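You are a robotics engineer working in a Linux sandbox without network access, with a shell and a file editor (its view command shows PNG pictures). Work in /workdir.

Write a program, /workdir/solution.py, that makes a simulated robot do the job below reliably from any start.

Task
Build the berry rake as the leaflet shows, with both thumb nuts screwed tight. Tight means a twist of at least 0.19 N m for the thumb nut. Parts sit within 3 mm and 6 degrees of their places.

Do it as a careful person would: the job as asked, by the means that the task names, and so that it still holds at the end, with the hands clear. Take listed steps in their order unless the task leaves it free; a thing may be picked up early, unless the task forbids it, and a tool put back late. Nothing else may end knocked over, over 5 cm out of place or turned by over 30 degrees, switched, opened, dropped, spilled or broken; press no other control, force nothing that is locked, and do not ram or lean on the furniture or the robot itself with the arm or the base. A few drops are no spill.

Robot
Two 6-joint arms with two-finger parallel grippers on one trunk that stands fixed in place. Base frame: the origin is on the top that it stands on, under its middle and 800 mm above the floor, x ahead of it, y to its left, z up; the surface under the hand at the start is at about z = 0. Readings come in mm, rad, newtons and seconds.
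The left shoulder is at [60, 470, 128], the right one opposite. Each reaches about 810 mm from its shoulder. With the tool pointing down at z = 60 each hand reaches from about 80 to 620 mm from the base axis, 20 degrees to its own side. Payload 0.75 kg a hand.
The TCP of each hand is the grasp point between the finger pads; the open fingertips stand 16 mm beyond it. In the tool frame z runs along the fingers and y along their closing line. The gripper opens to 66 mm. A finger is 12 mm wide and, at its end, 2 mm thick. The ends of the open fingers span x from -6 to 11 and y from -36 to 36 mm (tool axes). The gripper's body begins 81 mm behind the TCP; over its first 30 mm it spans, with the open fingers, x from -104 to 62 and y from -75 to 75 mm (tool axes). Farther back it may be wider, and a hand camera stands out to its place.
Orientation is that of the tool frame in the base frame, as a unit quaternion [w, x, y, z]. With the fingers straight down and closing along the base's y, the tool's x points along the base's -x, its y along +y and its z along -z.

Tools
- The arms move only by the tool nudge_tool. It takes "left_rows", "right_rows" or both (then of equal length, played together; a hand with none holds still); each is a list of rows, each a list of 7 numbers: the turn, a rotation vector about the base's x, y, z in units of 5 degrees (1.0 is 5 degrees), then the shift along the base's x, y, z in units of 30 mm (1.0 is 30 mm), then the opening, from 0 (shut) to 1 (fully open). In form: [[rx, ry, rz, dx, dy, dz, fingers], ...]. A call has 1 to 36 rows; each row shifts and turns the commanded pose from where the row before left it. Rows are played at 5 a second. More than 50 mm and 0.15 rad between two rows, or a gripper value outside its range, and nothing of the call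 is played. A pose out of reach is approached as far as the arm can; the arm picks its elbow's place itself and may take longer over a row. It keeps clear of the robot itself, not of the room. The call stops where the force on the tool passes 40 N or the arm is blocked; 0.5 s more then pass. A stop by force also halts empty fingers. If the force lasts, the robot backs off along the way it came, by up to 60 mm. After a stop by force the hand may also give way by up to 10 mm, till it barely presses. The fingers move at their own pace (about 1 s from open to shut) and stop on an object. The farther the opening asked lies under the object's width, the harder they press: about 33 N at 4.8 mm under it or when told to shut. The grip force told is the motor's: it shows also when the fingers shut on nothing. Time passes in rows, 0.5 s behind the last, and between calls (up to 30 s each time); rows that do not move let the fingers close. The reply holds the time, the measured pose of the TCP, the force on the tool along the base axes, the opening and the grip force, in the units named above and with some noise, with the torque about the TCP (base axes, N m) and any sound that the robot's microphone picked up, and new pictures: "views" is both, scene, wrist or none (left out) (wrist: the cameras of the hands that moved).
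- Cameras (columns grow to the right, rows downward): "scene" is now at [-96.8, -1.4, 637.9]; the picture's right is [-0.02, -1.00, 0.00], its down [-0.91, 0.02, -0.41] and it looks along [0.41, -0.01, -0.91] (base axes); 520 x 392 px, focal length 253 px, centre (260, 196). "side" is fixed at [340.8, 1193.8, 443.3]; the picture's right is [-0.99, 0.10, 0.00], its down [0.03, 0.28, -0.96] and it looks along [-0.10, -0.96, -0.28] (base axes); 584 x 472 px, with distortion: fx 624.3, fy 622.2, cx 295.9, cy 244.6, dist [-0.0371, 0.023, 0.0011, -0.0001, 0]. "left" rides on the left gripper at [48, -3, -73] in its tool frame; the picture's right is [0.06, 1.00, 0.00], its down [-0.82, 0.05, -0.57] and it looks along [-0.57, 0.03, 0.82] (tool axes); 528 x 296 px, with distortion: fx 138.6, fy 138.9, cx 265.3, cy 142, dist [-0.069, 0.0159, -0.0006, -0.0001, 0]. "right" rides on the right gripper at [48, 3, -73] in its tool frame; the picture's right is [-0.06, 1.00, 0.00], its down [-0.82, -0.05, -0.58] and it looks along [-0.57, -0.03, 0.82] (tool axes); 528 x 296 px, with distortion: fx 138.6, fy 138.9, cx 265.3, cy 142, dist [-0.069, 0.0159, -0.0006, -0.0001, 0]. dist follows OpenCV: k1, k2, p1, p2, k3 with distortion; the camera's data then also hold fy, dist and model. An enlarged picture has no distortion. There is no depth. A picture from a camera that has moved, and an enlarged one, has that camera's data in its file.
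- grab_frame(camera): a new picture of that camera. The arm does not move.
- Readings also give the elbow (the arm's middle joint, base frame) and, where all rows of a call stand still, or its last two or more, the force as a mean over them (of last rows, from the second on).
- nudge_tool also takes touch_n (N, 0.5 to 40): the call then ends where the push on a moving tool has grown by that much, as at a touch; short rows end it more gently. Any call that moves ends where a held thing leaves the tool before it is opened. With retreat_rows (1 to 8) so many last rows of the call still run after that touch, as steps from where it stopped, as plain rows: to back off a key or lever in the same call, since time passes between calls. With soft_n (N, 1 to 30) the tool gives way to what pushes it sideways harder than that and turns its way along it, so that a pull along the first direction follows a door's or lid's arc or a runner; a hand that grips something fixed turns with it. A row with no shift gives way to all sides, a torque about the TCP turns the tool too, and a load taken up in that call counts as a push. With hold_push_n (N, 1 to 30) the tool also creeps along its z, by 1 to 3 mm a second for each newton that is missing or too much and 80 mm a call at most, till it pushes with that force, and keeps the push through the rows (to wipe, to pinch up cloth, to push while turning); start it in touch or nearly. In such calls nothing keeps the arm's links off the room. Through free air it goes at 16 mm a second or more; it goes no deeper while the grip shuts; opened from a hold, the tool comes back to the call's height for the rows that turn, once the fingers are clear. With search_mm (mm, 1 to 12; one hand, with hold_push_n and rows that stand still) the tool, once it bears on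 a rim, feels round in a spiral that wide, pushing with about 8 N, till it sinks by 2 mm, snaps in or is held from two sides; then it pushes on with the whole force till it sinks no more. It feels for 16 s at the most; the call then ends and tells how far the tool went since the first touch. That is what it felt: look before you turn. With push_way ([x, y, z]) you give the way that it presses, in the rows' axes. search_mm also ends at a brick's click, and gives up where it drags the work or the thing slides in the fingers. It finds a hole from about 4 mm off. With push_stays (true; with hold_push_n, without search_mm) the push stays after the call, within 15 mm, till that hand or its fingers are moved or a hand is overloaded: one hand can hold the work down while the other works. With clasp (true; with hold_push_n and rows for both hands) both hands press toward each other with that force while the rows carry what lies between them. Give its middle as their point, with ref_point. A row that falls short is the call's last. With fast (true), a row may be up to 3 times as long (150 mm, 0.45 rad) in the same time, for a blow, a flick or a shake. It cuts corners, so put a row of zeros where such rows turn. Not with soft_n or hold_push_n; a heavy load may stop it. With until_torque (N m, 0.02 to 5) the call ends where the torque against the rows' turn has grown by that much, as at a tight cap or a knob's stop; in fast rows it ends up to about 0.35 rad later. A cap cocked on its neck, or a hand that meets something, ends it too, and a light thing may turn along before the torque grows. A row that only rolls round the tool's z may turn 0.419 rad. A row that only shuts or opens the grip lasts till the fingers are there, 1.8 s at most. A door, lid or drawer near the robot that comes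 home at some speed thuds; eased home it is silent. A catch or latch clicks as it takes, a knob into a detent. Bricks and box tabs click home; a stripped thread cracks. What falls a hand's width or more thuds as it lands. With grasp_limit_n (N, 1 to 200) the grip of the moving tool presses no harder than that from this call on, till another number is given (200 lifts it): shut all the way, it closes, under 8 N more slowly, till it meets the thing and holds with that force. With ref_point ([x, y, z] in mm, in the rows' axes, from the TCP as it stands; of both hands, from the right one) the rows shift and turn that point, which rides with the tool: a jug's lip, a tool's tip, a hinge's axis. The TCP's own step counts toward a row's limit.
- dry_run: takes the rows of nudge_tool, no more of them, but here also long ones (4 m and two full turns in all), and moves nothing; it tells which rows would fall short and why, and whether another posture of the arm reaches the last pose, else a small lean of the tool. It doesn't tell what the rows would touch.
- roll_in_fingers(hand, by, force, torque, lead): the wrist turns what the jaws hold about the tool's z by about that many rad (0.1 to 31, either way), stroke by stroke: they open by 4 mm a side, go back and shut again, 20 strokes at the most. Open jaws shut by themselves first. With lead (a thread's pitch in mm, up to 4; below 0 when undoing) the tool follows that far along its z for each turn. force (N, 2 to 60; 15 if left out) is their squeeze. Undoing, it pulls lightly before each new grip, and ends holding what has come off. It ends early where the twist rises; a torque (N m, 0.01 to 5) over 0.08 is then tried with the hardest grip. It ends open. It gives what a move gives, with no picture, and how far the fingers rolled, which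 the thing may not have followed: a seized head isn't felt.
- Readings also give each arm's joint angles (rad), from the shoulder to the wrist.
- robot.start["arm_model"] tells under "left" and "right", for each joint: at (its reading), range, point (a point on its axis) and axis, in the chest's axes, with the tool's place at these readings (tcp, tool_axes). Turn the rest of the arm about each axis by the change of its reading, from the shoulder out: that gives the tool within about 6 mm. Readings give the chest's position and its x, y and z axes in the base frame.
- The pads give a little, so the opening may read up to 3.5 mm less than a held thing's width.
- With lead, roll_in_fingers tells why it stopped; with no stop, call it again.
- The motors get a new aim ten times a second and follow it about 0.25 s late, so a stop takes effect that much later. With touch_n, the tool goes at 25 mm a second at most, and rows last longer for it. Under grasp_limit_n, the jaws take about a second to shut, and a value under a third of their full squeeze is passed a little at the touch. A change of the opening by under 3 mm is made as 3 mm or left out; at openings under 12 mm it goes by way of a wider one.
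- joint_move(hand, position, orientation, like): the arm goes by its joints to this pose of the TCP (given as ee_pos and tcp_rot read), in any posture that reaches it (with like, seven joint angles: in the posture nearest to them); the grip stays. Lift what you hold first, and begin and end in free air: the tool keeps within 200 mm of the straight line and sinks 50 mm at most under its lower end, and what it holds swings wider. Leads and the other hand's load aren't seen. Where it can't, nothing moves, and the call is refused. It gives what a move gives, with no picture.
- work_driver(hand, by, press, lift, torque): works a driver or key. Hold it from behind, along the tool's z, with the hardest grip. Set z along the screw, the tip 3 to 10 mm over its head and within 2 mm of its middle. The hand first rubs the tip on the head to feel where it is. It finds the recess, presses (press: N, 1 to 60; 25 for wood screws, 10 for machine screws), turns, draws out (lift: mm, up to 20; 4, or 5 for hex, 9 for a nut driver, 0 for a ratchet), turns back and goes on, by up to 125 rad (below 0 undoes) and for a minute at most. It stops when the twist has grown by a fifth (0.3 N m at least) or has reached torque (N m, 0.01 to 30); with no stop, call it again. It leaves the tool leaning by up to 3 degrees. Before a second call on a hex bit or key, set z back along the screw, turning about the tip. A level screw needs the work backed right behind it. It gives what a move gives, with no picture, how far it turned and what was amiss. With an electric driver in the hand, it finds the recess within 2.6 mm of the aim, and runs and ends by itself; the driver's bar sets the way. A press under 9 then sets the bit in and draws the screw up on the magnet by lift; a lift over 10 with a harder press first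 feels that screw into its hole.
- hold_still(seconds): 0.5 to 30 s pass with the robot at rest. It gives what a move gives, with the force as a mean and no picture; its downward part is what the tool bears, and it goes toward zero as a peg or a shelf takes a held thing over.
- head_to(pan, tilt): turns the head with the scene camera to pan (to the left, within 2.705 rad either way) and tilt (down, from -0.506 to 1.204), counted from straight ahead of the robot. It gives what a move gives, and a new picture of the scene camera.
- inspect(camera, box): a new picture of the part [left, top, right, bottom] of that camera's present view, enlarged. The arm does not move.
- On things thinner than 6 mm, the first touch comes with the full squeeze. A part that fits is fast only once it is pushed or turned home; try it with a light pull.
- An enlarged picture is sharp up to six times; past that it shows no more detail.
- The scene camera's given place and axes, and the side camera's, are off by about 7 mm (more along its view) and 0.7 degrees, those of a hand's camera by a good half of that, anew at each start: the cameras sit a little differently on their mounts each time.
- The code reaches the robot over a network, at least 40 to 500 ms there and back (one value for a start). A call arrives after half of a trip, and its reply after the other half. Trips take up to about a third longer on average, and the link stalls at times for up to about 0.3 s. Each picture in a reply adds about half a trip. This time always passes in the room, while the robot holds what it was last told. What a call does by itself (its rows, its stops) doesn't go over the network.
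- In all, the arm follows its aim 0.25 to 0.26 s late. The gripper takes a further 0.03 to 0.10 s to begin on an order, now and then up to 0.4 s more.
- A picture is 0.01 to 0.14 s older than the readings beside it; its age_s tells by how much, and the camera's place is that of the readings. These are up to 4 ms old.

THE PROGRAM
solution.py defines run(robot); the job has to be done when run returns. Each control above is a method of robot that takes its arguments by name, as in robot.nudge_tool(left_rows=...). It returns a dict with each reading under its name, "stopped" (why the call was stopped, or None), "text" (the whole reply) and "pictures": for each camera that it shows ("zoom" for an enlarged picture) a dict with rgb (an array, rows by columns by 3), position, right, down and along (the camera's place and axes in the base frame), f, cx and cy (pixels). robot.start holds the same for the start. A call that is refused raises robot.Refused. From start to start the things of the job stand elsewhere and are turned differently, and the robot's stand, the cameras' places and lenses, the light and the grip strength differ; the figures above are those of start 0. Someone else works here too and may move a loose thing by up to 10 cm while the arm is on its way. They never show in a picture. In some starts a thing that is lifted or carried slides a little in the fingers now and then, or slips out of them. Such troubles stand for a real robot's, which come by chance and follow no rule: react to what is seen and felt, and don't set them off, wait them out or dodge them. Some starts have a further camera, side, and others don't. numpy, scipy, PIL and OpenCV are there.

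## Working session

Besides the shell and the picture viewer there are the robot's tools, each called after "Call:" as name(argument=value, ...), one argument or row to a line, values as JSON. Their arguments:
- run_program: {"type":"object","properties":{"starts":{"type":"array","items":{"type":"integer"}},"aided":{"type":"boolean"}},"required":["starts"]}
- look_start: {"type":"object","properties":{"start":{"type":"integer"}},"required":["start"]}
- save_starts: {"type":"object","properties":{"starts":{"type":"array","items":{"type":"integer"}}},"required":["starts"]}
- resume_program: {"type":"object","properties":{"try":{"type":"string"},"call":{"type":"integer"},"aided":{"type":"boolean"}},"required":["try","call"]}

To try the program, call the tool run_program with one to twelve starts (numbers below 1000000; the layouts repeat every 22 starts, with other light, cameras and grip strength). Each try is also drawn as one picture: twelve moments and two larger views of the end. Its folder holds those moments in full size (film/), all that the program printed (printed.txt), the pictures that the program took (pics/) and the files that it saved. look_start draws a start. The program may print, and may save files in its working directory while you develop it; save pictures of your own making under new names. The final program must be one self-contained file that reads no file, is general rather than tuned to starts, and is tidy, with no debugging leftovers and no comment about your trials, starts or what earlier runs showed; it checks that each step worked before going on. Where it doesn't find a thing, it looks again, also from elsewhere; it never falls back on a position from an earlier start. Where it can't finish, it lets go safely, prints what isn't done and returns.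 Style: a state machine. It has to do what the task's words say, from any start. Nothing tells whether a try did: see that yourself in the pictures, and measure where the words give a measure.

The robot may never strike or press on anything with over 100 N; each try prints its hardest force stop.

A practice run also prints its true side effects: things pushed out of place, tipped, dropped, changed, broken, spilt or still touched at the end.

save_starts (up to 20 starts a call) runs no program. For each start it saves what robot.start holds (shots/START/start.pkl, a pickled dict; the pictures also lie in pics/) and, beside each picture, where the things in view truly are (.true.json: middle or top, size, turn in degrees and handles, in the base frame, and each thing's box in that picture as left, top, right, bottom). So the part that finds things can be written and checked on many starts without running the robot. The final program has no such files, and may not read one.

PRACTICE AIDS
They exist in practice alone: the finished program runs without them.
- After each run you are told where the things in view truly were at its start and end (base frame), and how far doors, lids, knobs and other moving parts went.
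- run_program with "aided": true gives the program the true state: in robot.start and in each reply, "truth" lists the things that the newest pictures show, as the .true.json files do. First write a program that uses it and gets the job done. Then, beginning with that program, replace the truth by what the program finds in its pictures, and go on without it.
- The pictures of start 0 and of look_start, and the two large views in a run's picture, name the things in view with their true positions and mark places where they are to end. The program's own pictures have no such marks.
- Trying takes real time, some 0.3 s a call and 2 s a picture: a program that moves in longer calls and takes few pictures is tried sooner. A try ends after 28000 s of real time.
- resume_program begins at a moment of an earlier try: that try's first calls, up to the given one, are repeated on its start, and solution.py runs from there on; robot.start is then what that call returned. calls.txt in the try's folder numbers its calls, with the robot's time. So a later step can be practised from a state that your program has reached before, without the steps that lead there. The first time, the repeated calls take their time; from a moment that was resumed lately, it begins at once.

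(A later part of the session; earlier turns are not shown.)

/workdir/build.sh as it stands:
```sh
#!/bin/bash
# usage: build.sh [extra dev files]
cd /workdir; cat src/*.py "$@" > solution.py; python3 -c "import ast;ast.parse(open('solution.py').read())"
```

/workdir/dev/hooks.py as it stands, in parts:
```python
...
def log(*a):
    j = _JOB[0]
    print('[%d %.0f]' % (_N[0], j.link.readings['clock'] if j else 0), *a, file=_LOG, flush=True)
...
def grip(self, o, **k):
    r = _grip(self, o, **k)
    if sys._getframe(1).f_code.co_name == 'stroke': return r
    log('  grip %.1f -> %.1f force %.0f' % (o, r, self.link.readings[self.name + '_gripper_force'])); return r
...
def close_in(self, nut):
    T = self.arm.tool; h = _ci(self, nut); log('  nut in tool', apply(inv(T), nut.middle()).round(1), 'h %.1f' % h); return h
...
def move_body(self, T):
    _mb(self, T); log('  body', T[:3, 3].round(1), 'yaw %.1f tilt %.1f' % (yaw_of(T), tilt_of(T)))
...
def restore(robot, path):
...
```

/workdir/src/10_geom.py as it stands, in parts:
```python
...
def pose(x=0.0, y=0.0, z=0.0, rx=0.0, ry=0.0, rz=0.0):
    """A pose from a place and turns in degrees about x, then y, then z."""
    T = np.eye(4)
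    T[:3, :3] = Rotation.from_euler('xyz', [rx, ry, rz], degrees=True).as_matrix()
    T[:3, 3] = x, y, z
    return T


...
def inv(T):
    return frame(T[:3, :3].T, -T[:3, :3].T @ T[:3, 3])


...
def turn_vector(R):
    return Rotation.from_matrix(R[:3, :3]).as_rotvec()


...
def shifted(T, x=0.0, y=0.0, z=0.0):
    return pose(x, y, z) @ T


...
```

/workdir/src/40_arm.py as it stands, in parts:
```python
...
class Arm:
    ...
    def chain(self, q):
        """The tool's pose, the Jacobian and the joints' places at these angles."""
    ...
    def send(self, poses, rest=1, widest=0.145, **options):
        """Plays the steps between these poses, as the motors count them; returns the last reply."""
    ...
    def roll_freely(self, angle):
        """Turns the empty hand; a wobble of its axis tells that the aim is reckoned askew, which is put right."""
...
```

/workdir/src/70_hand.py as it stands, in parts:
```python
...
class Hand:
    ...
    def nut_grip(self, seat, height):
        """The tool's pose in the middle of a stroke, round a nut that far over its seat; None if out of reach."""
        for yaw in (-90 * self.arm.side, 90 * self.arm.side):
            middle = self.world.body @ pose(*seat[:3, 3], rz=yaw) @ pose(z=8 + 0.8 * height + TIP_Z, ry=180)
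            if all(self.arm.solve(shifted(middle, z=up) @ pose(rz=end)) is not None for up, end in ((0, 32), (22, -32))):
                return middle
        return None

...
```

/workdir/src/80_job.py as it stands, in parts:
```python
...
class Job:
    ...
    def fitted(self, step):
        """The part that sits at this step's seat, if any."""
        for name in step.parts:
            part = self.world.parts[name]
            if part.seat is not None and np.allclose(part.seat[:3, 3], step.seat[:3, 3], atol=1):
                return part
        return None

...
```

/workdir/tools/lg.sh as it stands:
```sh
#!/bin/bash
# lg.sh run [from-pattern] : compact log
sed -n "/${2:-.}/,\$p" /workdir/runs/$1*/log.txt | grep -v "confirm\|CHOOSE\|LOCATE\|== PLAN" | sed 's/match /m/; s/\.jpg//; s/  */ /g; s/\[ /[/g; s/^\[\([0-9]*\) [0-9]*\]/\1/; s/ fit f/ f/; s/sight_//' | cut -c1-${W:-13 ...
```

View /tmp/o.png

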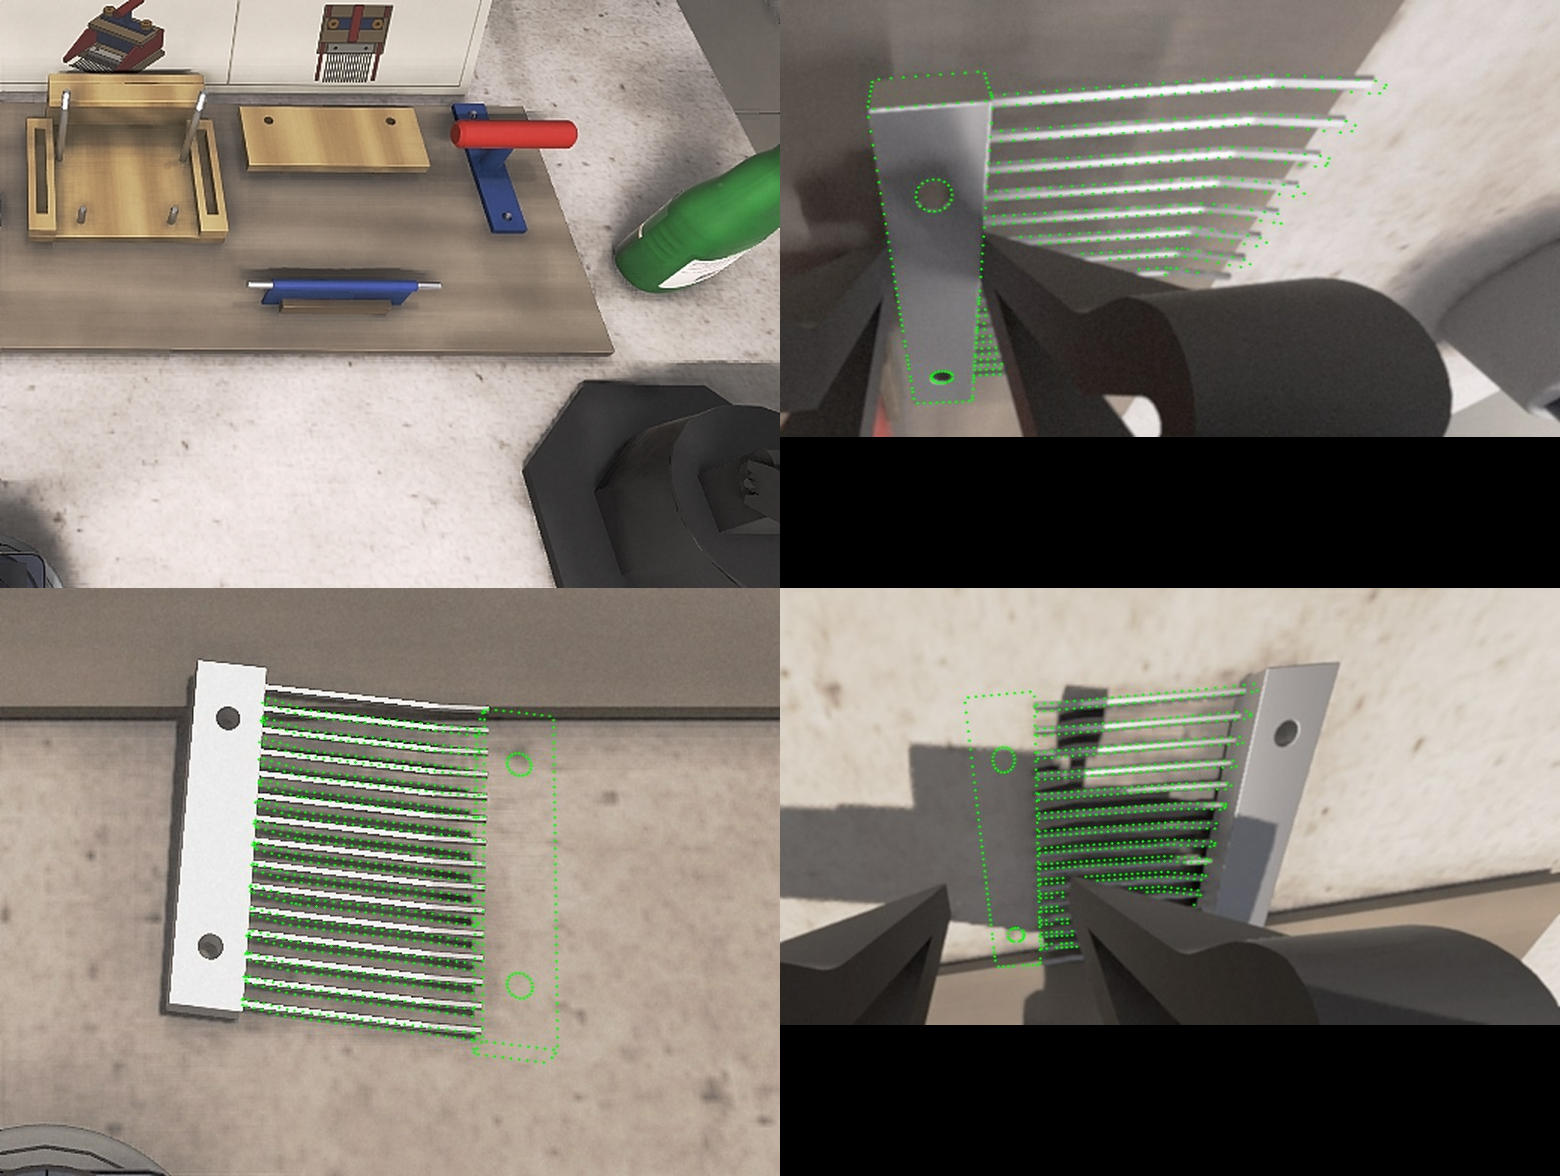

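```bash
cd /workdir && W=150 tools/lg.sh 021_start21 "== SCREW" | grep -v "check_seated\|_rake\|settle" | head -90
```

```text
474 == SCREW 
478 body [342.4 -249.9 12.9] yaw -7.0 tilt 0.1
484 nut in tool [1.1 0.7 46.3] h 5.0
487 roll 60 went 59 {'until_torque': 0.12} M 0.16 F [3.2 0.7 0.5] open 24.6 z 120.7 False
491 roll 60 went 59 {'until_torque': 0.12} M 0.12 F [-1.7 -1.5 0.2] open 24.6 z 119.9 False
495 roll 60 went 59 {'until_torque': 0.12} M 0.19 F [0.8 -1. -0.3] open 24.2 z 120.0 False
499 roll 60 went 59 {'until_torque': 0.12} M 0.11 F [-1. -1.3 -0.6] open 24.2 z 119.8 False
503 roll 60 went 59 {'until_torque': 0.12} M 0.14 F [2.1 0.6 -0.1] open 24.2 z 119.7 False
507 roll 60 went 59 {'until_torque': 0.12} M 0.13 F [-0.9 -1.1 -0.7] open 24.2 z 119.6 False
510 body [341.2 -249.7 12.9] yaw -8.6 tilt 0.1
512 nut in tool [0.6 -0.1 12.3] h 4.3
515 roll 60 went 59 {'until_torque': 0.12} M 0.15 F [2.3 0.7 0.7] open 24.2 z 123.2 False
519 roll 60 went 59 {'until_torque': 0.12} M 0.14 F [2.9 2.2 0. ] open 24.6 z 123.4 False
523 roll 60 went 59 {'until_torque': 0.12} M 0.14 F [2.1 0.9 -0.9] open 24.6 z 123.4 False
527 roll 60 went 59 {'until_torque': 0.12} M 0.12 F [4.8 4.7 -1.3] open 24.6 z 123.3 False
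531 roll 60 went 59 {'until_torque': 0.12} M 0.11 F [3.7 1.8 0.6] open 24.6 z 124.0 False
535 roll 60 went 59 {'until_torque': 0.12} M 0.16 F [-0.9 -0.7 -1. ] open 24.6 z 123.9 False
538 body [341.3 -249.6 13. ] yaw -8.9 tilt 0.1
540 nut in tool [0.2 0.4 17.2] h 3.5
543 roll 60 went 59 {'until_torque': 0.12} M 0.11 F [-1.5 -2. 0.2] open 24.6 z 121.2 False
547 roll 60 went 59 {'until_torque': 0.12} M 0.16 F [-3.5 -3.3 -0.2] open 24.6 z 120.1 False
551 roll 60 went 59 {'until_torque': 0.12} M 0.15 F [-1.6 -0.8 -0.7] open 25.0 z 120.1 False
555 roll 60 went 59 {'until_torque': 0.12} M 0.13 F [0.2 0. 0. ] open 25.0 z 120.0 False
559 roll 60 went 59 {'until_torque': 0.12} M 0.11 F [1.1 0.3 -0.8] open 25.0 z 120.1 False
563 roll 60 went 59 {'until_torque': 0.12} M 0.15 F [-1.8 -1.1 -0.1] open 25.0 z 120.1 False
566 body [341.3 -249.8 13. ] yaw -9.2 tilt 0.1
567 nut in tool [-0.3 0.5 14.6] h 2.3
570 roll 60 went 59 {'until_torque': 0.12} M 0.12 F [-1.1 -0.5 -0.8] open 25.0 z 120.2 False
574 roll 60 went 59 {'until_torque': 0.12} M 0.15 F [-2.5 -2.3 0.4] open 25.0 z 120.0 False
578 roll 60 went 59 {'until_torque': 0.12} M 0.15 F [2.2 0.8 -0.2] open 25.0 z 120.0 False
582 roll 60 went 59 {'until_torque': 0.12} M 0.14 F [-3.5 -2.9 -0.3] open 25.0 z 120.0 False
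586 roll 60 went 60 {'until_torque': 0.12} M 0.11 F [2.1 0.3 -0.1] open 25.0 z 120.0 False
590 roll 60 went 59 {'until_torque': 0.12} M 0.17 F [3. 0.9 0. ] open 25.0 z 119.8 False
593 body [342. -249.7 13. ] yaw -9.0 tilt 0.1
594 nut in tool [-0.7 0.7 15.8] h 0.9
620 body [341.3 -250. 12.9] yaw -9.5 tilt 0.1
621 nut in tool [-0. -0.2 16.1] h 0.3
636 STOPPED nudge_tool stopped in row 6 (right hand): the torque grew by the amount asked; the commanded pose is now the measured one
636 roll 60 went 35 {'until_torque': 0.08} M -0.22 F [0.4 -0.2 -0.4] open 24.2 z 119.5 True
639 body [341.5 -249.6 13. ] yaw -10.3 tilt 0.1
640 nut in tool [-0.3 0.6 16.4] h 0.0
643 sink 2.0>0.1 [0.2 -0.1] F [-2. -1. 8.]
644 sink 2.0>0.0 [0.3 -0. ] F [-4. -1. 14.]
645 roll 45 went 46 {'until_torque': 0.23} M 0.15 F [0.7 -0.5 7.2] open 24.6 z 117.6 False
649 body [339.4 -251.2 13. ] yaw -10.3 tilt 0.1
652 nut in tool [1.1 0. 14.8] h 0.0
655 sink 2.0>0.1 [0.1 0. ] F [-4. -2. 8.]
656 sink 2.0>0.2 [0.2 0.1] F [-5. -4. 12.]
657 roll 45 went 45 {'until_torque': 0.23} M 0.45 F [-0.5 -3. 5.6] open 24.6 z 116.8 False
661 body [342.6 -254.3 13. ] yaw -14.9 tilt 0.0
661 PRINT screw: the second nut is not on its stud
661 == RECOVER 
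666 body [342.5 -253.5 13. ] yaw -17.2 tilt 0.0
666 == SCREW 
670 body [342.4 -252.9 13. ] yaw -17.4 tilt 0.1
673 nut in tool [1.4 1.6 53.4] h 0.0
676 STOPPED nudge_tool stopped in row 3 (right hand): the torque grew by the amount asked; the commanded pose is now the measured one
676 roll 60 went 12 {'until_torque': 0.08} M -0.33 F [1.9 1.5 0.3] open 24.6 z 116.2 True
679 body [344.3 -253.4 13. ] yaw -21.2 tilt 0.1
681 nut in tool [1.3 0.1 13.2] h 0.0
684 sink 2.0>0.1 [-0. 0.1] F [-2. -1. 8.]
685 sink 2.0>0.2 [0.1 0.1] F [-0. -1. 14.]
686 STOPPED nudge_tool stopped in row 3 (right hand): the torque grew by the amount asked; the commanded pose is now the measured one
686 roll 45 went 6 {'until_torque': 0.20500000000000002} M -0.18 F [1.4 0.7 2.2] open 24.2 z 118.6 True
690 body [343.1 -253.4 12.9] yaw -21.9 tilt 0.0
690 PRINT the right nut is tight, 0.2 mm over its place
694 == PICK first nut right cost 0.0 lean 0 yaw 150 ->[375.23 -212.43 94.86]
697 f136_part m0.75 n 61 [0.21 -0.19 0.49 -1.42 0.28 1.52]
699 f137_part m0.70 n 62 [-0.02 0.2 0.01 -0.03 -0.06 -0.02]
711 grip 0.0 -> 24.2 force 33
713 f138_held m0.73 n 52 [0.18 0.4 0.08 0.11 -0.39 -0.24]
713 == FIT 
718 f139_held m0.59 n 104 [-0.06 -0.11 0.01 -0. 0.02 0.06]
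719 body [343. -253.5 13. ] yaw -21.8 tilt 0.0
722 f141_held m0.76 n 104 [-0.12 -0.05 0.01 0.02 0.01 -0.09]
723 body [342.9 -253.4 13. ] yaw -21.9 tilt 0.0
726 sink 3.0>4.2 [0.5 0.4] F [-0. 0. 2.]
727 sink 3.0>3.0 [-0.4 0. ] F [5. 5. 1.]
728 sink 3.0>4.8 [-0.4 -0.1] F [2. 2. 1.]
729 sink 2.6>0.2 [-0.3 0. ] F [2. 1. 5.]
730 sink 2.4>0.1 [-0.2 0.1] F [-4. -4. 6.]
731 sink 2.2>0.0 [-0.2 0.1] F [-4. -2. 9.]
733 f143_held m0.72 n 52 [0.13 -0.04 0. 0.02 0.01 -0.01]
734 grip 33.2 -> 33.1 force 0
735 == VERIFY 
737 body [342.4 -254.1 12.9] yaw -21.7 tilt 0.1
737 PRINT the first nut sits 1.4 mm and 0.1 degrees off its place
737 == SCREW 
740 body [341.9 -254.2 12.9] yaw -21.7 tilt 0.1
744 nut in tool [2.9 1.1 45.9] h 5.0
```

```bash
cd /workdir && W=150 tools/lg.sh 021_start20 "== SCREW" | grep -v "check_seated\|_rake\|settle\|sink\|roll 60 went [56]" | head -90;  W=150 tools/lg.sh 021_start28 "== SCREW" | grep -v "check_seated\|_rake\|settle\|sink\|roll 60 went [56]" | head -40
```

```text
452 == SCREW 
456 body [316.3 -160.3 13. ] yaw -0.2 tilt 0.1
459 nut in tool [1.4 0.9 46.6] h 4.8
485 body [316.1 -160.8 13. ] yaw -1.0 tilt 0.1
488 nut in tool [0.8 0.2 12.6] h 4.0
514 body [317.9 -160.4 13. ] yaw 0.0 tilt 0.1
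515 nut in tool [-2.8 -0.3 15.5] h 2.8
541 body [317.4 -161.1 13.1] yaw -0.7 tilt 0.1
542 nut in tool [-0.4 0.1 15.7] h 2.2
568 body [318.2 -160.5 13. ] yaw -0.4 tilt 0.1
569 nut in tool [-0. 0.5 16.7] h 1.0
595 body [318.5 -160.4 13. ] yaw -0.6 tilt 0.1
599 nut in tool [-0.7 -0. 17.5] h 0.1
614 STOPPED nudge_tool stopped in row 3 (right hand): the torque grew by the amount asked; the commanded pose is now the measured one
614 roll 60 went 8 {'until_torque': 0.08} M -0.22 F [0. 3.1 1.6] open 24.5 z 117.9 True
617 body [318.8 -159.2 13. ] yaw -0.3 tilt 0.1
620 nut in tool [1.7 0.9 14.9] h 0.0
626 STOPPED nudge_tool stopped in row 7 (right hand): the torque grew by the amount asked; the commanded pose is now the measured one
626 roll 45 went 15 {'until_torque': 0.20500000000000002} M -0.13 F [0.8 1.7 3.6] open 24.5 z 118.6 True
630 body [318.6 -158.6 13. ] yaw -0.1 tilt 0.1
630 PRINT the right nut is tight, -0.1 mm over its place
634 == PICK second nut left cost 0.0 lean 0 yaw -30 ->[226.65 -39.31 13. ]
637 f128_part m0.62 n 60 [-0.44 -0.27 -0.72 -0.19 -0.11 1.32]
639 f129_part m0.57 n 61 [0.07 -0.09 -0.18 -0.07 0.11 -0.02]
643 grip 0.0 -> 24.7 force 33
645 f130_held m0.42 n 57 [0.24 0.1 -0.15 -0.1 0. 0.12]
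645 == SET_DOWN 
648 f131_held m0.44 n 57 [0.03 -0.06 -0.06 0.04 0.02 -0.05]
659 grip 33.7 -> 33.8 force 0
664 == PICK second nut right cost 0.0 lean 0 yaw 150 ->[333.27 -108.46 94.9 ]
667 f133_part m0.64 n 61 [-0.19 0.7 0.11 -0.77 -0.79 0. ]
669 f134_part m0.60 n 61 [0.13 -0.32 0.03 0.58 0.16 0.3 ]
673 grip 0.0 -> 24.7 force 34
675 f135_held m0.54 n 58 [0.32 -0.43 0.14 0.26 0.1 -0.12]
675 == FIT 
676 STOPPED nudge_tool stopped in row 6 (right hand): the held thing left the tool; the commanded pose is now the measured one
676 PRINT fit: the right arm was stopped: stopped in row 6 (right hand): the held thing left the tool; the commanded pose is now the measured one
676 == RECOVER 
681 body [319.1 -159.2 13. ] yaw 0.0 tilt 0.0
684 identify f137_identify second nut m0.80 n 60 [226.57 -36.75 20.23] yaw 1 tilt 1
684 == PICK second nut right cost 0.0 lean 0 yaw 91 ->[333.57 -109.16 95. ]
687 f138_part m0.64 n 62 [1.08 0.53 -0.41 -0.64 0.38 0.17]
689 f139_part m0.55 n 61 [0.04 -0.37 -0.06 0.09 -0.15 0.39]
692 grip 0.0 -> 24.2 force 33
694 f140_held m0.48 n 58 [0.01 -0.26 -0.06 0.32 -0.12 -0.12]
694 == FIT 
699 f141_held m0.56 n 116 [-0.4 -0.16 -0.04 0.01 -0.01 -0.03]
700 body [318.9 -158.9 13. ] yaw -0.1 tilt 0.0
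703 f143_held m0.68 n 110 [-0.04 -0.01 -0.05 -0. -0.01 0.02]
704 body [319.1 -158.8 13. ] yaw -0.1 tilt 0.0
721 f145_held m0.69 n 55 [-0.35 -0.06 -0.04 -0.03 -0.02 0.16]
722 grip 33.2 -> 33.4 force 0
723 == VERIFY 
725 body [318.1 -158.9 13. ] yaw 0.2 tilt 0.1
725 PRINT the second nut sits 0.7 mm and 0.1 degrees off its place
725 == SCREW 
728 body [317.8 -158.7 13. ] yaw 0.1 tilt 0.0
733 nut in tool [1. 1.6 45.7] h 5.0
751 PRINT screw: the fingers shut to 0.0 mm on the nut
751 == RECOVER 
756 body [321.6 -172.6 13. ] yaw -5.6 tilt 0.0
756 == SCREW 
760 body [321.1 -172.2 13. ] yaw -5.7 tilt 0.1
763 nut in tool [-3.2 -0.1 44.7] h 4.5
789 body [320. -172.3 13. ] yaw -5.5 tilt 0.0
791 nut in tool [-1.3 0.4 11.7] h 3.6
817 body [320.3 -170.5 13.1] yaw -5.8 tilt 0.1
819 nut in tool [0.8 -0.1 18.3] h 2.8
845 body [320.8 -171.6 13.1] yaw -6.7 tilt 0.0
846 nut in tool [-1.5 0. 14.5] h 1.8
872 body [319.8 -172. 13.1] yaw -7.0 tilt 0.1
873 nut in tool [0.3 0.2 15.7] h 0.7
896 STOPPED nudge_tool stopped in row 3 (right hand): the torque grew by the amount asked; the commanded pose is now the measured one
896 roll 60 went 14 {'until_torque': 0.08} M -0.18 F [0.3 -0.9 0. ] open 24.2 z 119.2 True
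899 body [319.4 -171.7 13. ] yaw -7.7 tilt 0.0
901 nut in tool [-1. 0.2 15.9] h 0.0
906 STOPPED nudge_tool stopped in row 5 (right hand): the torque grew by the amount asked; the commanded pose is now the measured one
906 roll 45 went 13 {'until_torque': 0.20500000000000002} M -0.2 F [-0.5 0.3 0.9] open 24.5 z 118.5 True
910 body [319.1 -171.9 12.9] yaw -7.3 tilt 0.1
910 PRINT the left nut is tight, 0.4 mm over its place
910 == FINISH 
541 == SCREW 
544 body [315.1 -59.1 13. ] yaw 0.7 tilt 0.0
551 nut in tool [-1.3 1. 46.4] h 4.6
577 body [315.4 -59.6 13. ] yaw 0.3 tilt 0.1
582 nut in tool [-0.1 -0.3 12.6] h 3.7
608 body [314.7 -59.8 13.1] yaw -0.4 tilt 0.2
609 nut in tool [-0.7 0.7 15.7] h 3.1
635 body [314. -60.2 13. ] yaw -1.0 tilt 0.2
639 nut in tool [-0.2 -0.3 16.6] h 1.9
665 body [314.1 -57.8 13. ] yaw -1.4 tilt 0.1
666 nut in tool [1.3 0.3 15.8] h 1.1
692 body [314.3 -57.2 13. ] yaw -1.9 tilt 0.1
693 nut in tool [-1.3 0. 15.9] h 0.3
708 STOPPED nudge_tool stopped in row 4 (right hand): the torque grew by the amount asked; the commanded pose is now the measured one
708 roll 60 went 25 {'until_torque': 0.08} M -0.14 F [-1.1 -0.4 -0.1] open 24.5 z 121.1 True
711 body [314.7 -56.2 13. ] yaw -2.5 tilt 0.1
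714 nut in tool [-0.7 0.4 18.5] h 0.0
720 STOPPED nudge_tool stopped in row 15 (right hand): the torque grew by the amount asked; the commanded pose is now the measured one
720 roll 45 went 44 {'until_torque': 0.23} M -0.05 F [-0.7 1. 1.7] open 24.5 z 119.0 True
724 body [316. -55.5 13. ] yaw -1.6 tilt 0.1
724 PRINT the right nut is tight, -0.5 mm over its place
728 PRINT plan: no grip serves for the left nut
728 == RECOVER 
729 body [316.3 -55.4 13. ] yaw -1.7 tilt 0.0
730 PRINT plan: no grip serves for the left nut
730 == RECOVER 
731 body [316.2 -55.5 13. ] yaw -1.7 tilt 0.0
732 PRINT plan: no grip serves for the left nut
732 == RECOVER 
733 body [316.3 -55.5 13. ] yaw -1.7 tilt 0.0
734 PRINT plan: no grip serves for the left nut
734 == RECOVER 
735 body [316.2 -55.5 13. ] yaw -1.7 tilt 0.0
736 PRINT plan: no grip serves for the left nut
```

```bash
cd /workdir && sed -n '/^\[72[5-9]/,/^\[79[2-9]/p' runs/021_start20/log.txt | cut -c1-150 | grep -v "fit f"; sed -n '/^\[65[7-9]/,/^\[662/p' runs/021_start21/log.txt | cut -c1-150; sed -n '/^\[378/,/^\[400/p' runs/021_start20/log.txt | cut -c1-150;  sed -n 735,752p runs/021_start20/calls.txt | cut -c1-200
```

```text
[725 1019]   body [ 318.1 -158.9   13. ] yaw 0.2 tilt 0.1
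[725 1019] PRINT the second nut sits 0.7 mm and 0.1 degrees off its place
[725 1019] == CHOOSE 
[725 1019] == SCREW 
[728 1021]   body [ 317.8 -158.7   13. ] yaw 0.1 tilt 0.0
[733 1028]   nut in tool [ 1.   1.6 45.7] h 5.0
[736 1033]   roll 60 went 60 {'until_torque': 0.12} M 0.12 F [-3.  -5.3 -0.9] open 24.5 z 123.1 False
[740 1040]   roll 60 went 60 {'until_torque': 0.12} M 0.14 F [ 1.6  2.6 -0.6] open 24.2 z 123.0 False
[744 1046]   roll 60 went 59 {'until_torque': 0.12} M 0.12 F [ 5.8  5.7 -0.3] open 24.2 z 123.3 False
[748 1053]   roll 60 went 59 {'until_torque': 0.12} M 0.12 F [5.5 6.2 2.1] open 24.2 z 123.2 False
[751 1057] PRINT screw: the fingers shut to 0.0 mm on the nut
[751 1057] == RECOVER 
[756 1067]   body [ 321.6 -172.6   13. ] yaw -5.6 tilt 0.0
[756 1067] == CHOOSE 
[756 1067] == SCREW 
[760 1074]   body [ 321.1 -172.2   13. ] yaw -5.7 tilt 0.1
[763 1079]   nut in tool [-3.2 -0.1 44.7] h 4.5
[766 1084]   roll 60 went 59 {'until_torque': 0.12} M 0.15 F [-1.1 -2.3  1.1] open 24.5 z 120.8 False
[770 1090]   roll 60 went 59 {'until_torque': 0.12} M 0.08 F [-0.4 -1.7 -0.7] open 24.5 z 119.6 False
[774 1096]   roll 60 went 59 {'until_torque': 0.12} M 0.1 F [-0.5 -1.4  0.4] open 24.5 z 119.5 False
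[778 1103]   roll 60 went 59 {'until_torque': 0.12} M 0.12 F [ 1.4  0.3 -0.7] open 24.5 z 119.2 False
[782 1109]   roll 60 went 59 {'until_torque': 0.12} M 0.14 F [-1.3 -1.6 -0.3] open 24.7 z 118.5 False
[786 1115]   roll 60 went 59 {'until_torque': 0.12} M 0.09 F [-2.2 -3.  -0.9] open 24.2 z 118.2 False
[789 1117]   body [ 320.  -172.3   13. ] yaw -5.5 tilt 0.0
[791 1120]   nut in tool [-1.3  0.4 11.7] h 3.6
[794 1125]   roll 60 went 60 {'until_torque': 0.12} M 0.12 F [ 1.1 -0.1 -0.1] open 24.5 z 124.4 False
[657 802]   roll 45 went 45 {'until_torque': 0.23} M 0.45 F [-0.5 -3.   5.6] open 24.6 z 116.8 False
[661 804]   fit f126_sight_rake.jpg match 0.37 n 843 [-0.29 -0.21 -4.07  2.4  -3.39 -0.4 ]
[661 804]   body [ 342.6 -254.3   13. ] yaw -14.9 tilt 0.0
[661 804]   fit f127_check_seated.jpg match 0.74 n 56 [-0.24 -0.33  0.01 -2.09  1.43 -0.42]
[661 804] PRINT screw: the second nut is not on its stud
[661 804] == RECOVER 
[666 813]   fit f128_find_rake.jpg match 0.59 n 689 [-0.25  0.22 -2.28 -0.1   0.84 -0.25]
[666 813]   body [ 342.5 -253.5   13. ] yaw -17.2 tilt 0.0
[666 813] == CHOOSE 
[666 813] == SCREW 
[670 819]   fit f129_sight_rake.jpg match 0.58 n 867 [-0.21  0.35 -0.07  0.21  0.6  -0.28]
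[670 819]   body [ 342.4 -252.9   13. ] yaw -17.4 tilt 0.1
[670 819]   fit f130_check_seated.jpg match 0.71 n 62 [ 0.04 -0.34 -0.    0.13 -0.22 -0.03]
[673 823]   nut in tool [ 1.4  1.6 53.4] h 0.0
[676 827] STOPPED nudge_tool stopped in row 3 (right hand): the torque grew by the amount asked; the commanded pose is now the measured one
[676 827]   roll 60 went 12 {'until_torque': 0.08} M -0.33 F [1.9 1.5 0.3] open 24.6 z 116.2 True
[679 828]   fit f131_sight_rake.jpg match 0.62 n 431 [-0.07  0.18 -3.69  2.28 -0.5  -0.27]
[679 828]   body [ 344.3 -253.4   13. ] yaw -21.2 tilt 0.1
[679 828]   fit f132_check_seated.jpg match 0.61 n 61 [ 0.1  -0.39  0.09  0.06 -0.29 -0.08]
[681 831]   nut in tool [ 1.3  0.1 13.2] h 0.0
[684 834]      sink 2.0>0.1 [-0.   0.1] F [-2. -1.  8.]
[685 835]      sink 2.0>0.2 [0.1 0.1] F [-0. -1. 14.]
[686 836] STOPPED nudge_tool stopped in row 3 (right hand): the torque grew by the amount asked; the commanded pose is now the measured one
[686 836]   roll 45 went 6 {'until_torque': 0.20500000000000002} M -0.18 F [1.4 0.7 2.2] open 24.2 z 118.6 True
[690 840]   fit f133_sight_rake.jpg match 0.60 n 564 [-0.03  0.29 -0.54 -1.09 -0.05 -0.5 ]
[690 840]   body [ 343.1 -253.4   12.9] yaw -21.9 tilt 0.0
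[690 840]   fit f134_check_seated.jpg match 0.66 n 62 [-0.22  0.02  0.07 -0.05 -0.28  0.22]
[690 840] PRINT the right nut is tight, 0.2 mm over its place
[690 840] == CHOOSE 
[690 840] == LOCATE 
[694 847]   fit f135_confirm.jpg match 0.81 n 60 [ 0.01  0.09 -0.01  0.1   0.06 -0.01]
[694 847] == PLAN 
[694 847] == PICK first nut right cost 0.0 lean 0 yaw 150 ->[ 375.23 -212.43   94.86]
[697 856]   fit f136_sight_part.jpg match 0.75 n 61 [ 0.21 -0.19  0.49 -1.42  0.28  1.52]
[699 858]   fit f137_sight_part.jpg match 0.70 n 62 [-0.02  0.2   0.01 -0.03 -0.06 -0.02]
[710 870]   settle False 9 [[0.6, -1.3, 0.3]]
[711 871]   grip 0.0 -> 24.2 force 33
[713 873]   fit f138_sight_held.jpg match 0.73 n 52 [ 0.18  0.4   0.08  0.11 -0.39 -0.24]
[713 873] == FIT 
[718 879]   fit f139_sight_held.jpg match 0.59 n 104 [-0.06 -0.11  0.01 -0.    0.02  0.06]
[719 879]   fit f140_sight_rake.jpg match 0.67 n 891 [-0.07  0.17  0.18 -0.01  0.14  0.19]
[719 879]   body [ 343.  -253.5   13. ] yaw -21.8 tilt 0.0
[722 881]   fit f141_sight_held.jpg match 0.76 n 104 [-0.12 -0.05  0.01  0.02  0.01 -0.09]
[723 881]   fit f142_sight_rake.jpg match 0.68 n 750 [-0.01  0.13  0.13  0.17  0.19  0.11]
[723 881]   body [ 342.9 -253.4   13. ] yaw -21.9 tilt 0.0
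[725 884]   settle True 2 [[0.4, -0.1, -0.3]]
[726 886]      sink 3.0>4.2 [0.5 0.4] F [-0.  0.  2.]
[727 886]      sink 3.0>3.0 [-0.4  0. ] F [5. 5. 1.]
[728 888]      sink 3.0>4.8 [-0.4 -0.1] F [2. 2. 1.]
[729 888]      sink 2.6>0.2 [-0.3  0. ] F [2. 1. 5.]
[730 890]      sink 2.4>0.1 [-0.2  0.1] F [-4. -4.  6.]
[731 890]      sink 2.2>0.0 [-0.2  0.1] F [-4. -2.  9.]
[733 892]   fit f143_sight_held.jpg match 0.72 n 52 [ 0.13 -0.04  0.    0.02  0.01 -0.01]
[734 893]   grip 33.2 -> 33.1 force 0
[735 895] == VERIFY 
[737 895]   fit f144_sight_rake.jpg match 0.66 n 662 [ 0.12  0.19  0.52 -0.51 -1.06  0.58]
[737 895]   body [ 342.4 -254.1   12.9] yaw -21.7 tilt 0.1
[737 895]   fit f145_check_seated.jpg match 0.73 n 62 [-0.1   0.01 -0.04 -0.29 -0.04  1.33]
[737 895] PRINT the first nut sits 1.4 mm and 0.1 degrees off its place
[737 895] == CHOOSE 
[737 895] == SCREW 
[740 897]   fit f146_sight_rake.jpg match 0.68 n 686 [-0.03  0.2   0.28 -0.32 -0.22  0.02]
[740 897]   body [ 341.9 -254.2   12.9] yaw -21.7 tilt 0.1
[740 897]   fit f147_check_seated.jpg match 0.67 n 62 [-0.03  0.01 -0.   -0.08  0.08  5.5 ]
[744 902]   nut in tool [ 2.9  1.1 45.9] h 5.0
[747 906]   roll 60 went 60 {'until_torque': 0.12} M 0.06 F [-3.  -3.1 -0.7] open 24.2 z 120.9 False
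[751 912]   roll 60 went 59 {'until_torque': 0.12} M 0.12 F [ 0.8 -0.7  0.2] open 24.2 z 119.3 False
[755 918]   roll 60 went 60 {'until_torque': 0.12} M 0.1 F [ 0.  -1.1  0.7] open 24.2 z 119.2 False
[759 924]   roll 60 went 59 {'until_torque': 0.12} M 0.12 F [0.5 0.5 0.9] open 24.2 z 119.3 False
[763 929]   roll 60 went 59 {'until_torque': 0.12} M 0.07 F [-0.7 -0.9 -0.1] open 24.2 z 119.2 False
[767 935]   roll 60 went 60 {'until_torque': 0.12} M 0.11 F [ 1.  -0.7 -0.6] open 24.2 z 119.0 False
[770 937]   fit f148_sight_rake.jpg match 0.62 n 551 [ 0.04 -0.13 -1.35 -0.25 -1.39 -0.34]
[770 937]   body [ 341.4 -255.5   13. ] yaw -23.3 tilt 0.0
[770 937]   fit f149_check_seated.jpg match 0.73 n 62 [-0.1   0.14  0.03 -0.06 -0.05  4.61]
[773 940]   nut in tool [ 1.   0.3 11.5] h 4.6
[776 945]   roll 60 went 59 {'until_torque': 0.12} M 0.15 F [ 1.3  0.9 -0.4] open 24.2 z 121.9 False
[780 951]   roll 60 went 59 {'until_torque': 0.12} M 0.14 F [ 4.   1.6 -0.9] open 24.2 z 121.9 False
[784 957]   roll 60 went 59 {'until_torque': 0.12} M 0.11 F [ 4.8  3.9 -0.4] open 24.6 z 121.9 False
[788 963]   roll 60 went 59 {'until_torque': 0.12} M 0.16 F [ 1.5  0.  -0.2] open 24.2 z 121.6 False
[792 969]   roll 60 went 59 {'until_torque': 0.12} M 0.12 F [1.4 0.6 0.2] open 24.6 z 121.6 False
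[796 974]   roll 60 went 59 {'until_torque': 0.12} M 0.12 F [-2.2 -2.2 -0.3] open 24.6 z 121.4 False
[799 976]   fit f150_sight_rake.jpg match 0.62 n 513 [-0.01 -0.07  1.12 -2.42 -0.34 -0.31]
[799 976]   body [ 338.7 -255.6   13. ] yaw -22.3 tilt 0.0
[799 976]   fit f151_check_seated.jpg match 0.64 n 62 [ 0.15  0.23 -0.01 -0.04  0.05  3.42]
[800 978]   nut in tool [-1.8  0.4 14.8] h 3.4
[803 982]   roll 60 went 59 {'until_torque': 0.12} M 0.13 F [-0.7 -1.6  0.3] open 24.2 z 121.5 False
[807 988]   roll 60 went 59 {'until_torque': 0.12} M 0.14 F [-0.2 -0.7 -0.5] open 24.6 z 121.5 False
[811 994]   roll 60 went 60 {'until_torque': 0.12} M 0.14 F [ 0.7  0.1 -0.5] open 24.6 z 121.5 False
[815 1000]   roll 60 went 59 {'until_torque': 0.12} M 0.1 F [1.3 0.8 0.3] open 24.6 z 121.3 False
[819 1006]   roll 60 went 59 {'until_torque': 0.12} M 0.15 F [-0.3 -0.2  0.1] open 24.6 z 121.2 False
[823 1012]   roll 60 went 59 {'until_torque': 0.12} M 0.12 F [-3.3 -3.1  1.1] open 24.6 z 121.3 False
[826 1013]   fit f152_sight_rake.jpg match 0.64 n 527 [ 0.02 -0.12  0.2   0.25  0.37 -0.28]
[826 1013]   body [ 338.7 -255.    13. ] yaw -22.3 tilt 0.0
[826 1013]   fit f153_check_seated.jpg match 0.64 n 62 [ 0.16  0.11  0.   -0.14 -0.12  2.73]
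[827 1015]   nut in tool [-2.   1.3 15.7] h 2.7
[830 1019]   roll 60 went 59 {'until_torque': 0.12} M 0.1 F [-1.  -1.5 -0.7] open 24.6 z 121.7 False
[834 1025]   roll 60 went 59 {'until_torque': 0.12} M 0.16 F [-3.2 -3.  -0.1] open 25.0 z 121.6 False
[838 1031]   roll 60 went 59 {'until_torque': 0.12} M 0.09 F [4. 3. 1.] open 25.0 z 121.5 False
[842 1037]   roll 60 went 59 {'until_torque': 0.12} M 0.14 F [3.8 2.1 0.7] open 25.0 z 121.4 False
[846 1043]   roll 60 went 59 {'until_torque': 0.12} M 0.15 F [-2.  -1.3 -0.7] open 25.0 z 121.3 False
[850 1049]   roll 60 went 59 {'until_torque': 0.12} M 0.16 F [-0.8 -0.7 -0.3] open 25.0 z 121.3 False
[853 1050]   fit f154_sight_rake.jpg match 0.63 n 529 [ 0.01 -0.12 -0.04 -0.55 -0.55 -0.27]
[853 1050]   body [ 338.  -255.4   13. ] yaw -22.5 tilt 0.0
[853 1050]   fit f155_check_seated.jpg match 0.75 n 62 [0.05 0.1  0.03 0.16 0.09 1.26]
[855 1052]   nut in tool [-1.6  0.3 17.2] h 1.3
[881 1096]   fit f156_sight_rake.jpg match 0.62 n 556 [ 0.02 -0.13 -0.49  1.75  1.4  -0.23]
[881 1096]   body [ 339.5 -253.8   13. ] yaw -23.2 tilt 0.0
[881 1096]   fit f157_check_seated.jpg match 0.71 n 62 [-0.07 -0.17  0.02  0.01 -0.02  0.49]
[887 1103]   settle False 5 [[1.7, 0.6, 0.3]]
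[887 1103]   nut in tool [-1.3  0.2 14.6] h 0.5
[902 1130] STOPPED nudge_tool stopped in row 5 (right hand): the torque grew by the amount asked; the commanded pose is now the measured one
[902 1130]   roll 60 went 32 {'until_torque': 0.08} M -0.18 F [1.5 1.7 0.6] open 24.2 z 119.1 True
[905 1131]   fit f158_sight_rake.jpg match 0.66 n 413 [ 0.01 -0.05 -0.17 -0.16 -1.05  0.09]
[905 1131]   body [ 339.3 -254.6   13. ] yaw -23.4 tilt 0.0
[905 1131]   fit f159_check_seated.jpg match 0.65 n 62 [-0.19 -0.3  -0.07 -0.06 -0.39  0.38]
[906 1133]   nut in tool [-0.2  0.3 15.8] h 0.4
[909 1136]      sink 2.0>0.1 [-0.   0.1] F [0. 2. 6.]
[910 1137]      sink 2.0>0.1 [0.1 0.1] F [ 0.  2. 12.]
[911 1140] STOPPED nudge_tool stopped in row 6 (right hand): the torque grew by the amount asked; the commanded pose is now the measured one
[911 1140]   roll 45 went 14 {'until_torque': 0.23} M -0.16 F [1.  1.7 3.2] open 24.6 z 119.0 True
[915 1143]   fit f160_sight_rake.jpg match 0.62 n 680 [ 0.    0.12  0.16 -0.89  0.22  0.1 ]
[915 1143]   body [ 338.3 -254.2   13. ] yaw -23.5 tilt 0.1
[915 1143]   fit f161_check_seated.jpg match 0.71 n 61 [ 0.02  0.12 -0.21 -0.13 -0.15  0.34]
[915 1143] PRINT the left nut is tight, 0.3 mm over its place
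[915 1143] == CHOOSE 
[915 1143] == FINISH 
[378 511]   fit f095_confirm.jpg match 0.76 n 61 [-0.03 -0.   -0.02 -0.    0.01 -0.03]
[378 511] == PLAN 
[378 511] == PICK first nut right cost 0.0 lean 0 yaw 150 ->[ 331.93 -210.75   94.76]
[381 520]   fit f096_sight_part.jpg match 0.72 n 62 [ 0.36  0.37 -0.76 -0.82 -0.07 -0.38]
[383 522]   fit f097_sight_part.jpg match 0.71 n 61 [-0.05 -0.05 -0.18  0.13 -0.07  0.08]
[393 535]   settle False 9 [[-0.6, 1.1, 2.6]]
[393 535] PRINT pick: the fingers did not get round the first nut
[393 535] == RECOVER 
[398 547]   fit f098_find_rake.jpg match 0.54 n 692 [-0.14  0.12  0.03 -1.26 -0.71 -0.11]
[398 547]   body [ 316.4 -161.3   13. ] yaw -0.0 tilt 0.0
[398 547] == CHOOSE 
[398 547] == LOCATE 
[399 547]   fit f099_confirm.jpg match 0.79 n 58 [ 0.03 -0.04  0.04  0.66  0.19  0.2 ]
[400 547]   fit f100_confirm.jpg match 0.76 n 61 [ 0.01 -0.01 -0.03  0.    0.02 -0.02]
735 1030.9 s nudge_tool
736 1033.2 s nudge_tool
737 1034.5 s nudge_tool
738 1036.1 s nudge_tool
739 1037.4 s nudge_tool
740 1039.8 s nudge_tool
741 1041.1 s nudge_tool
742 1042.5 s nudge_tool
743 1043.8 s nudge_tool
744 1046.2 s nudge_tool
745 1047.5 s nudge_tool
746 1049.1 s nudge_tool
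747 1050.4 s nudge_tool
748 1052.8 s nudge_tool
749 1054.1 s nudge_tool
750 1055.7 s nudge_tool
751 1057.3 s nudge_tool
752 1059.2 s nudge_tool
```

```bash
cd /workdir && for s in 20 21 27 28; do echo "# $s"; grep "== PICK\|body \[\|== SCREW" runs/021_start$s/log.txt | awk '/==/{if(last)print last; printf "%s %s %s: ", $3,$4,$5; last=""; next}{sub(/.*body /,""); last=$0} END{print last}' | sed 's/tilt.*//; s/  */ /g' | tr '\n' '|'; echo; done
cat > dev/x1.py <<'E'
def run(robot):
    job, _ = restore(robot, '/workdir/runs/021_start21/state_474.pkl')
    hand = job.hands['right']; arm = hand.arm; link = job.link; nut = job.fitted(job.step)
    arm.aim, arm.slack = arm.chain(arm.q)[0], np.zeros(6)
    arm.grip(31)
    job.world.move_body(pose(341.5, -249.6, 13, rz=-10.3))
    M = lambda: link.readings['right_moment'][2]
    def step(a, rest=3):
        arm.slack[5] = np.sign(a); arm.send([arm.aim, arm.aim @ pose(rz=a)] if a else [], rest)
        return M()
    def steps(n, a, limit=9):
        q0 = arm.q[5]
        for k in range(n):
            m = step(a)
            log('   %.1f lag %.2f M %.3f' % (np.degrees(arm.q[5] - q0), np.degrees(turn_vector(inv(arm.chain(arm.q)[0]) @ arm.aim)[2]), m), 'F', arm.force.round(0), 'z %.1f' % arm.tool[2, 3], arm.opening)
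            if m > limit: break
    def go(press, n, limit, phase=0, **k):
        hand.close_in(nut)
        arm.roll_freely(np.degrees(turn_vector(inv(arm.tool) @ hand.nut_grip(nut.seat, 0))[2]) - 28 + phase)
        log('free', [step(a) for a in (0, 0, 2, 0, 2)])
        arm.grip(0, **k); log('gripped', [step(0) for _ in range(2)], arm.opening, arm.force, link.readings['right_gripper_force'])
        if press: arm.send([arm.aim, shifted(arm.aim, z=-press)], 3)
        log('pressed', M(), arm.force)
        steps(n, 3, limit)
        log('held', [step(0) for _ in range(2)])
        arm.grip(31); log('released', step(0))
        if press: arm.send([arm.aim, shifted(arm.aim, z=press)], 1)
    go(2.5, 16, 0.33)
    go(2.5, 8, 0.33, 10)
    go(2.5, 8, 0.33, 20)
    go(2.5, 14, 9, 0, grasp_limit_n=27)
    go(2.5, 14, 9, 0, grasp_limit_n=200)
    hand.close_in(nut)
E
./build.sh dev/hooks.py dev/x1.py; sed -n 634,638p runs/021_start21/calls.txt
```

```text
# 20
== PICK comb: [ 325.2 -158.9 12.9] yaw -0.1 |== PICK near: [ 321.4 -159.6 12.9] yaw -0.8 |== PICK far: [ 319.2 -158.6 12.7] yaw -0.4 |== PICK gate: [ 320.3 -158.7 12.9] yaw -0.2 |== PICK top: [ 318.5 -159.9 12.9] yaw 0.0 |== PICK handle: [ 317.7 -160.6 12.8] yaw -0.1 |== PICK first: [ 316.4 -161.3 13. ] yaw -0.0 |== PICK first: [ 316.6 -160.2 13. ] yaw -0.2 |== SCREW : [ 318.6 -158.6 13. ] yaw -0.1 |== PICK second: == PICK second: [ 319.1 -159.2 13. ] yaw 0.0 |== PICK second: [ 318.1 -158.9 13. ] yaw 0.2 |== SCREW : [ 321.6 -172.6 13. ] yaw -5.6 |== SCREW : [ 319.1 -171.9 12.9] yaw -7.3 |
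# 21
== PICK comb: [ 334.1 -257. 12.9] yaw -0.7 |== PICK near: [ 332.1 -256.6 12.8] yaw -0.6 |== PICK far: [ 345.5 -247.9 12.8] yaw -6.8 |== PICK gate: [ 344.3 -248.4 12.9] yaw -7.0 |== PICK top: [ 344.2 -248.2 13. ] yaw -6.9 |== PICK handle: [ 343.2 -249.7 12.9] yaw -7.3 |== PICK second: [ 342.7 -250.1 12.9] yaw -7.1 |== SCREW : [ 342.5 -253.5 13. ] yaw -17.2 |== SCREW : [ 343.1 -253.4 12.9] yaw -21.9 |== PICK first: [ 342.4 -254.1 12.9] yaw -21.7 |== SCREW : [ 338.3 -254.2 13. ] yaw -23.5 |
# 27
== PICK comb: [ 326.4 -147.5 13.1] yaw 0.7 |== PICK near: [ 324.9 -148.5 13. ] yaw 0.1 |== PICK far: [ 323.4 -147.2 12.7] yaw 0.4 |== PICK gate: [ 324.4 -146.7 12.8] yaw 0.7 |== PICK top: [ 324.4 -146.4 13. ] yaw 0.8 |== PICK handle: [ 324.5 -147.9 12.9] yaw 1.0 |== PICK first: [ 322.9 -147.5 13. ] yaw 0.6 |== PICK first: [ 323. -147.4 13. ] yaw 0.6 |== PICK first: [ 323. -147.4 13. ] yaw 0.6 |== PICK first: [ 323. -147.4 13. ] yaw 0.6 |== PICK first: |
# 28
== PICK comb: [325.1 -58.3 13.4] yaw -0.4 |== PICK near: [321.2 -58.9 13.1] yaw 0.3 |== PICK near: [319.8 -58.3 13. ] yaw -0.4 |== PICK far: [316.1 -58.8 13. ] yaw -0.5 |== PICK gate: [315.8 -58.5 13.1] yaw -0.3 |== PICK top: [315.2 -59.4 13. ] yaw -0.2 |== PICK handle: [315.7 -59.2 12.9] yaw 0.4 |== PICK second: == PICK second: [315.5 -58.8 12.9] yaw 0.5 |== SCREW : [316.2 -55.5 13. ] yaw -1.7 |
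634 769.1 s nudge_tool
635 770.3 s nudge_tool
636 773.2 s nudge_tool
637 774.4 s nudge_tool
638 774.5 s inspect
```

Call:
resume_program(
  try="021_start21",
  call=636,
)

```text
start 21: the program crashed; ended at 881 s after 90 calls; force stops 0; side effects: none; picture: runs/022_start21/film.png
truly, at the start (base frame, mm): steel comb middle [263.0, -105.0, 20.0], turned -90.0 degrees; red side middle [383.0, -15.0, 41.0], turned -90.0 degrees; red side middle [328.0, -15.0, 41.0], turned -90.0 degrees; blue gate middle [223.0, -405.0, 30.0], turned -90.0 degrees; top board middle [363.0, -427.0, 28.0], turned -90.0 degrees; rake handle middle [346.0, -555.0, 42.0], turned 0.0 degrees; thumb nut middle [268.0, 17.0, 21.0], turned -141.0 degrees; thumb nut middle [208.0, -2.0, 21.0], turned -11.0 degrees; measuring jug middle [475.0, 440.0, 73.0], turned 0.0 degrees; plant label middle [328.0, 435.0, 1.0], turned -90.0 degrees; ball of twine middle [332.0, 348.0, 35.0], turned -96.0 degrees; dry leaf middle [426.0, 639.0, 2.0], turned -48.0 degrees; measuring spoon middle [510.0, 306.0, 4.0], turned -25.0 degrees; potting scoop middle [214.0, 326.0, 21.0], turned -79.0 degrees; small spray bottle trigger middle [280.0, -714.0, 180.0], turned to -0.0 degrees (shut 0.0, open 20.0); berry rake leaflet middle [525.0, -355.0, 133.0], turned -90.0 degrees
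truly, at the end (base frame, mm): steel comb middle [277.0, -221.0, 30.0], turned -111.0 degrees; red side middle [344.0, -177.0, 51.0], turned -21.0 degrees; red side middle [296.0, -298.0, 51.0], turned -21.0 degrees; blue gate middle [331.0, -243.0, 60.0], turned -111.0 degrees; top board middle [350.0, -249.0, 84.0], turned -111.0 degrees; rake handle middle [364.0, -254.0, 118.0], turned -111.0 degrees; thumb nut middle [346.0, -301.0, 102.0], turned 75.0 degrees; thumb nut middle [208.0, -2.0, 21.0], turned -11.0 degrees; rake body middle [351.0, -249.0, 62.0], turned -111.0 degrees; rake parts board middle [298.0, -255.0, 15.0], turned -90.0 degrees; berry rake leaflet middle [525.0, -355.0, 133.0], turned -90.0 degrees; potting scoop middle [214.0, 326.0, 21.0], turned -79.0 degrees; ball of twine middle [332.0, 348.0, 35.0], turned -96.0 degrees; plant label middle [328.0, 435.0, 1.0], turned -90.0 degrees; measuring jug middle [475.0, 440.0, 73.0], turned 0.0 degrees; small spray bottle middle [270.0, -685.0, 112.0], turned 110.0 degrees
truly, parts that move: small spray bottle trigger turns from 0 (shut) to 20 (open) degrees: -0 at the start, -0 to -0 on the way, -0 at the end
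Traceback (most recent call last):
  File "solution.py", line 2007, in run
    go(2.5, 14, 9, 0, grasp_limit_n=27)
    ~~^^^^^^^^^^^^^^^^^^^^^^^^^^^^^^^^^
  File "solution.py", line 1994, in go
    hand.close_in(nut)
    ~~~~~~~~~~~~~^^^^^
  File "solution.py", line 1931, in close_in
    T = self.arm.tool; h = _ci(self, nut); log('  nut in tool', apply(inv(T), nut.middle()).round(1), 'h %.1f' % h); return h
                           ~~~^^^^^^^^^^^
  File "solution.py", line 1614, in close_in
    off = self.check_seated(nut, seat)
  File "solution.py", line 1593, in check_seated
    self.sight_rake([view], part)
    ~~~~~~~~~~~~~~~^^^^^^^^^^^^^^
  File "solution.py", line 1413, in sight_rake
    raise Setback('the rake does not show where it stood')
<run_path>.Setback: the rake does not show where it stood
```

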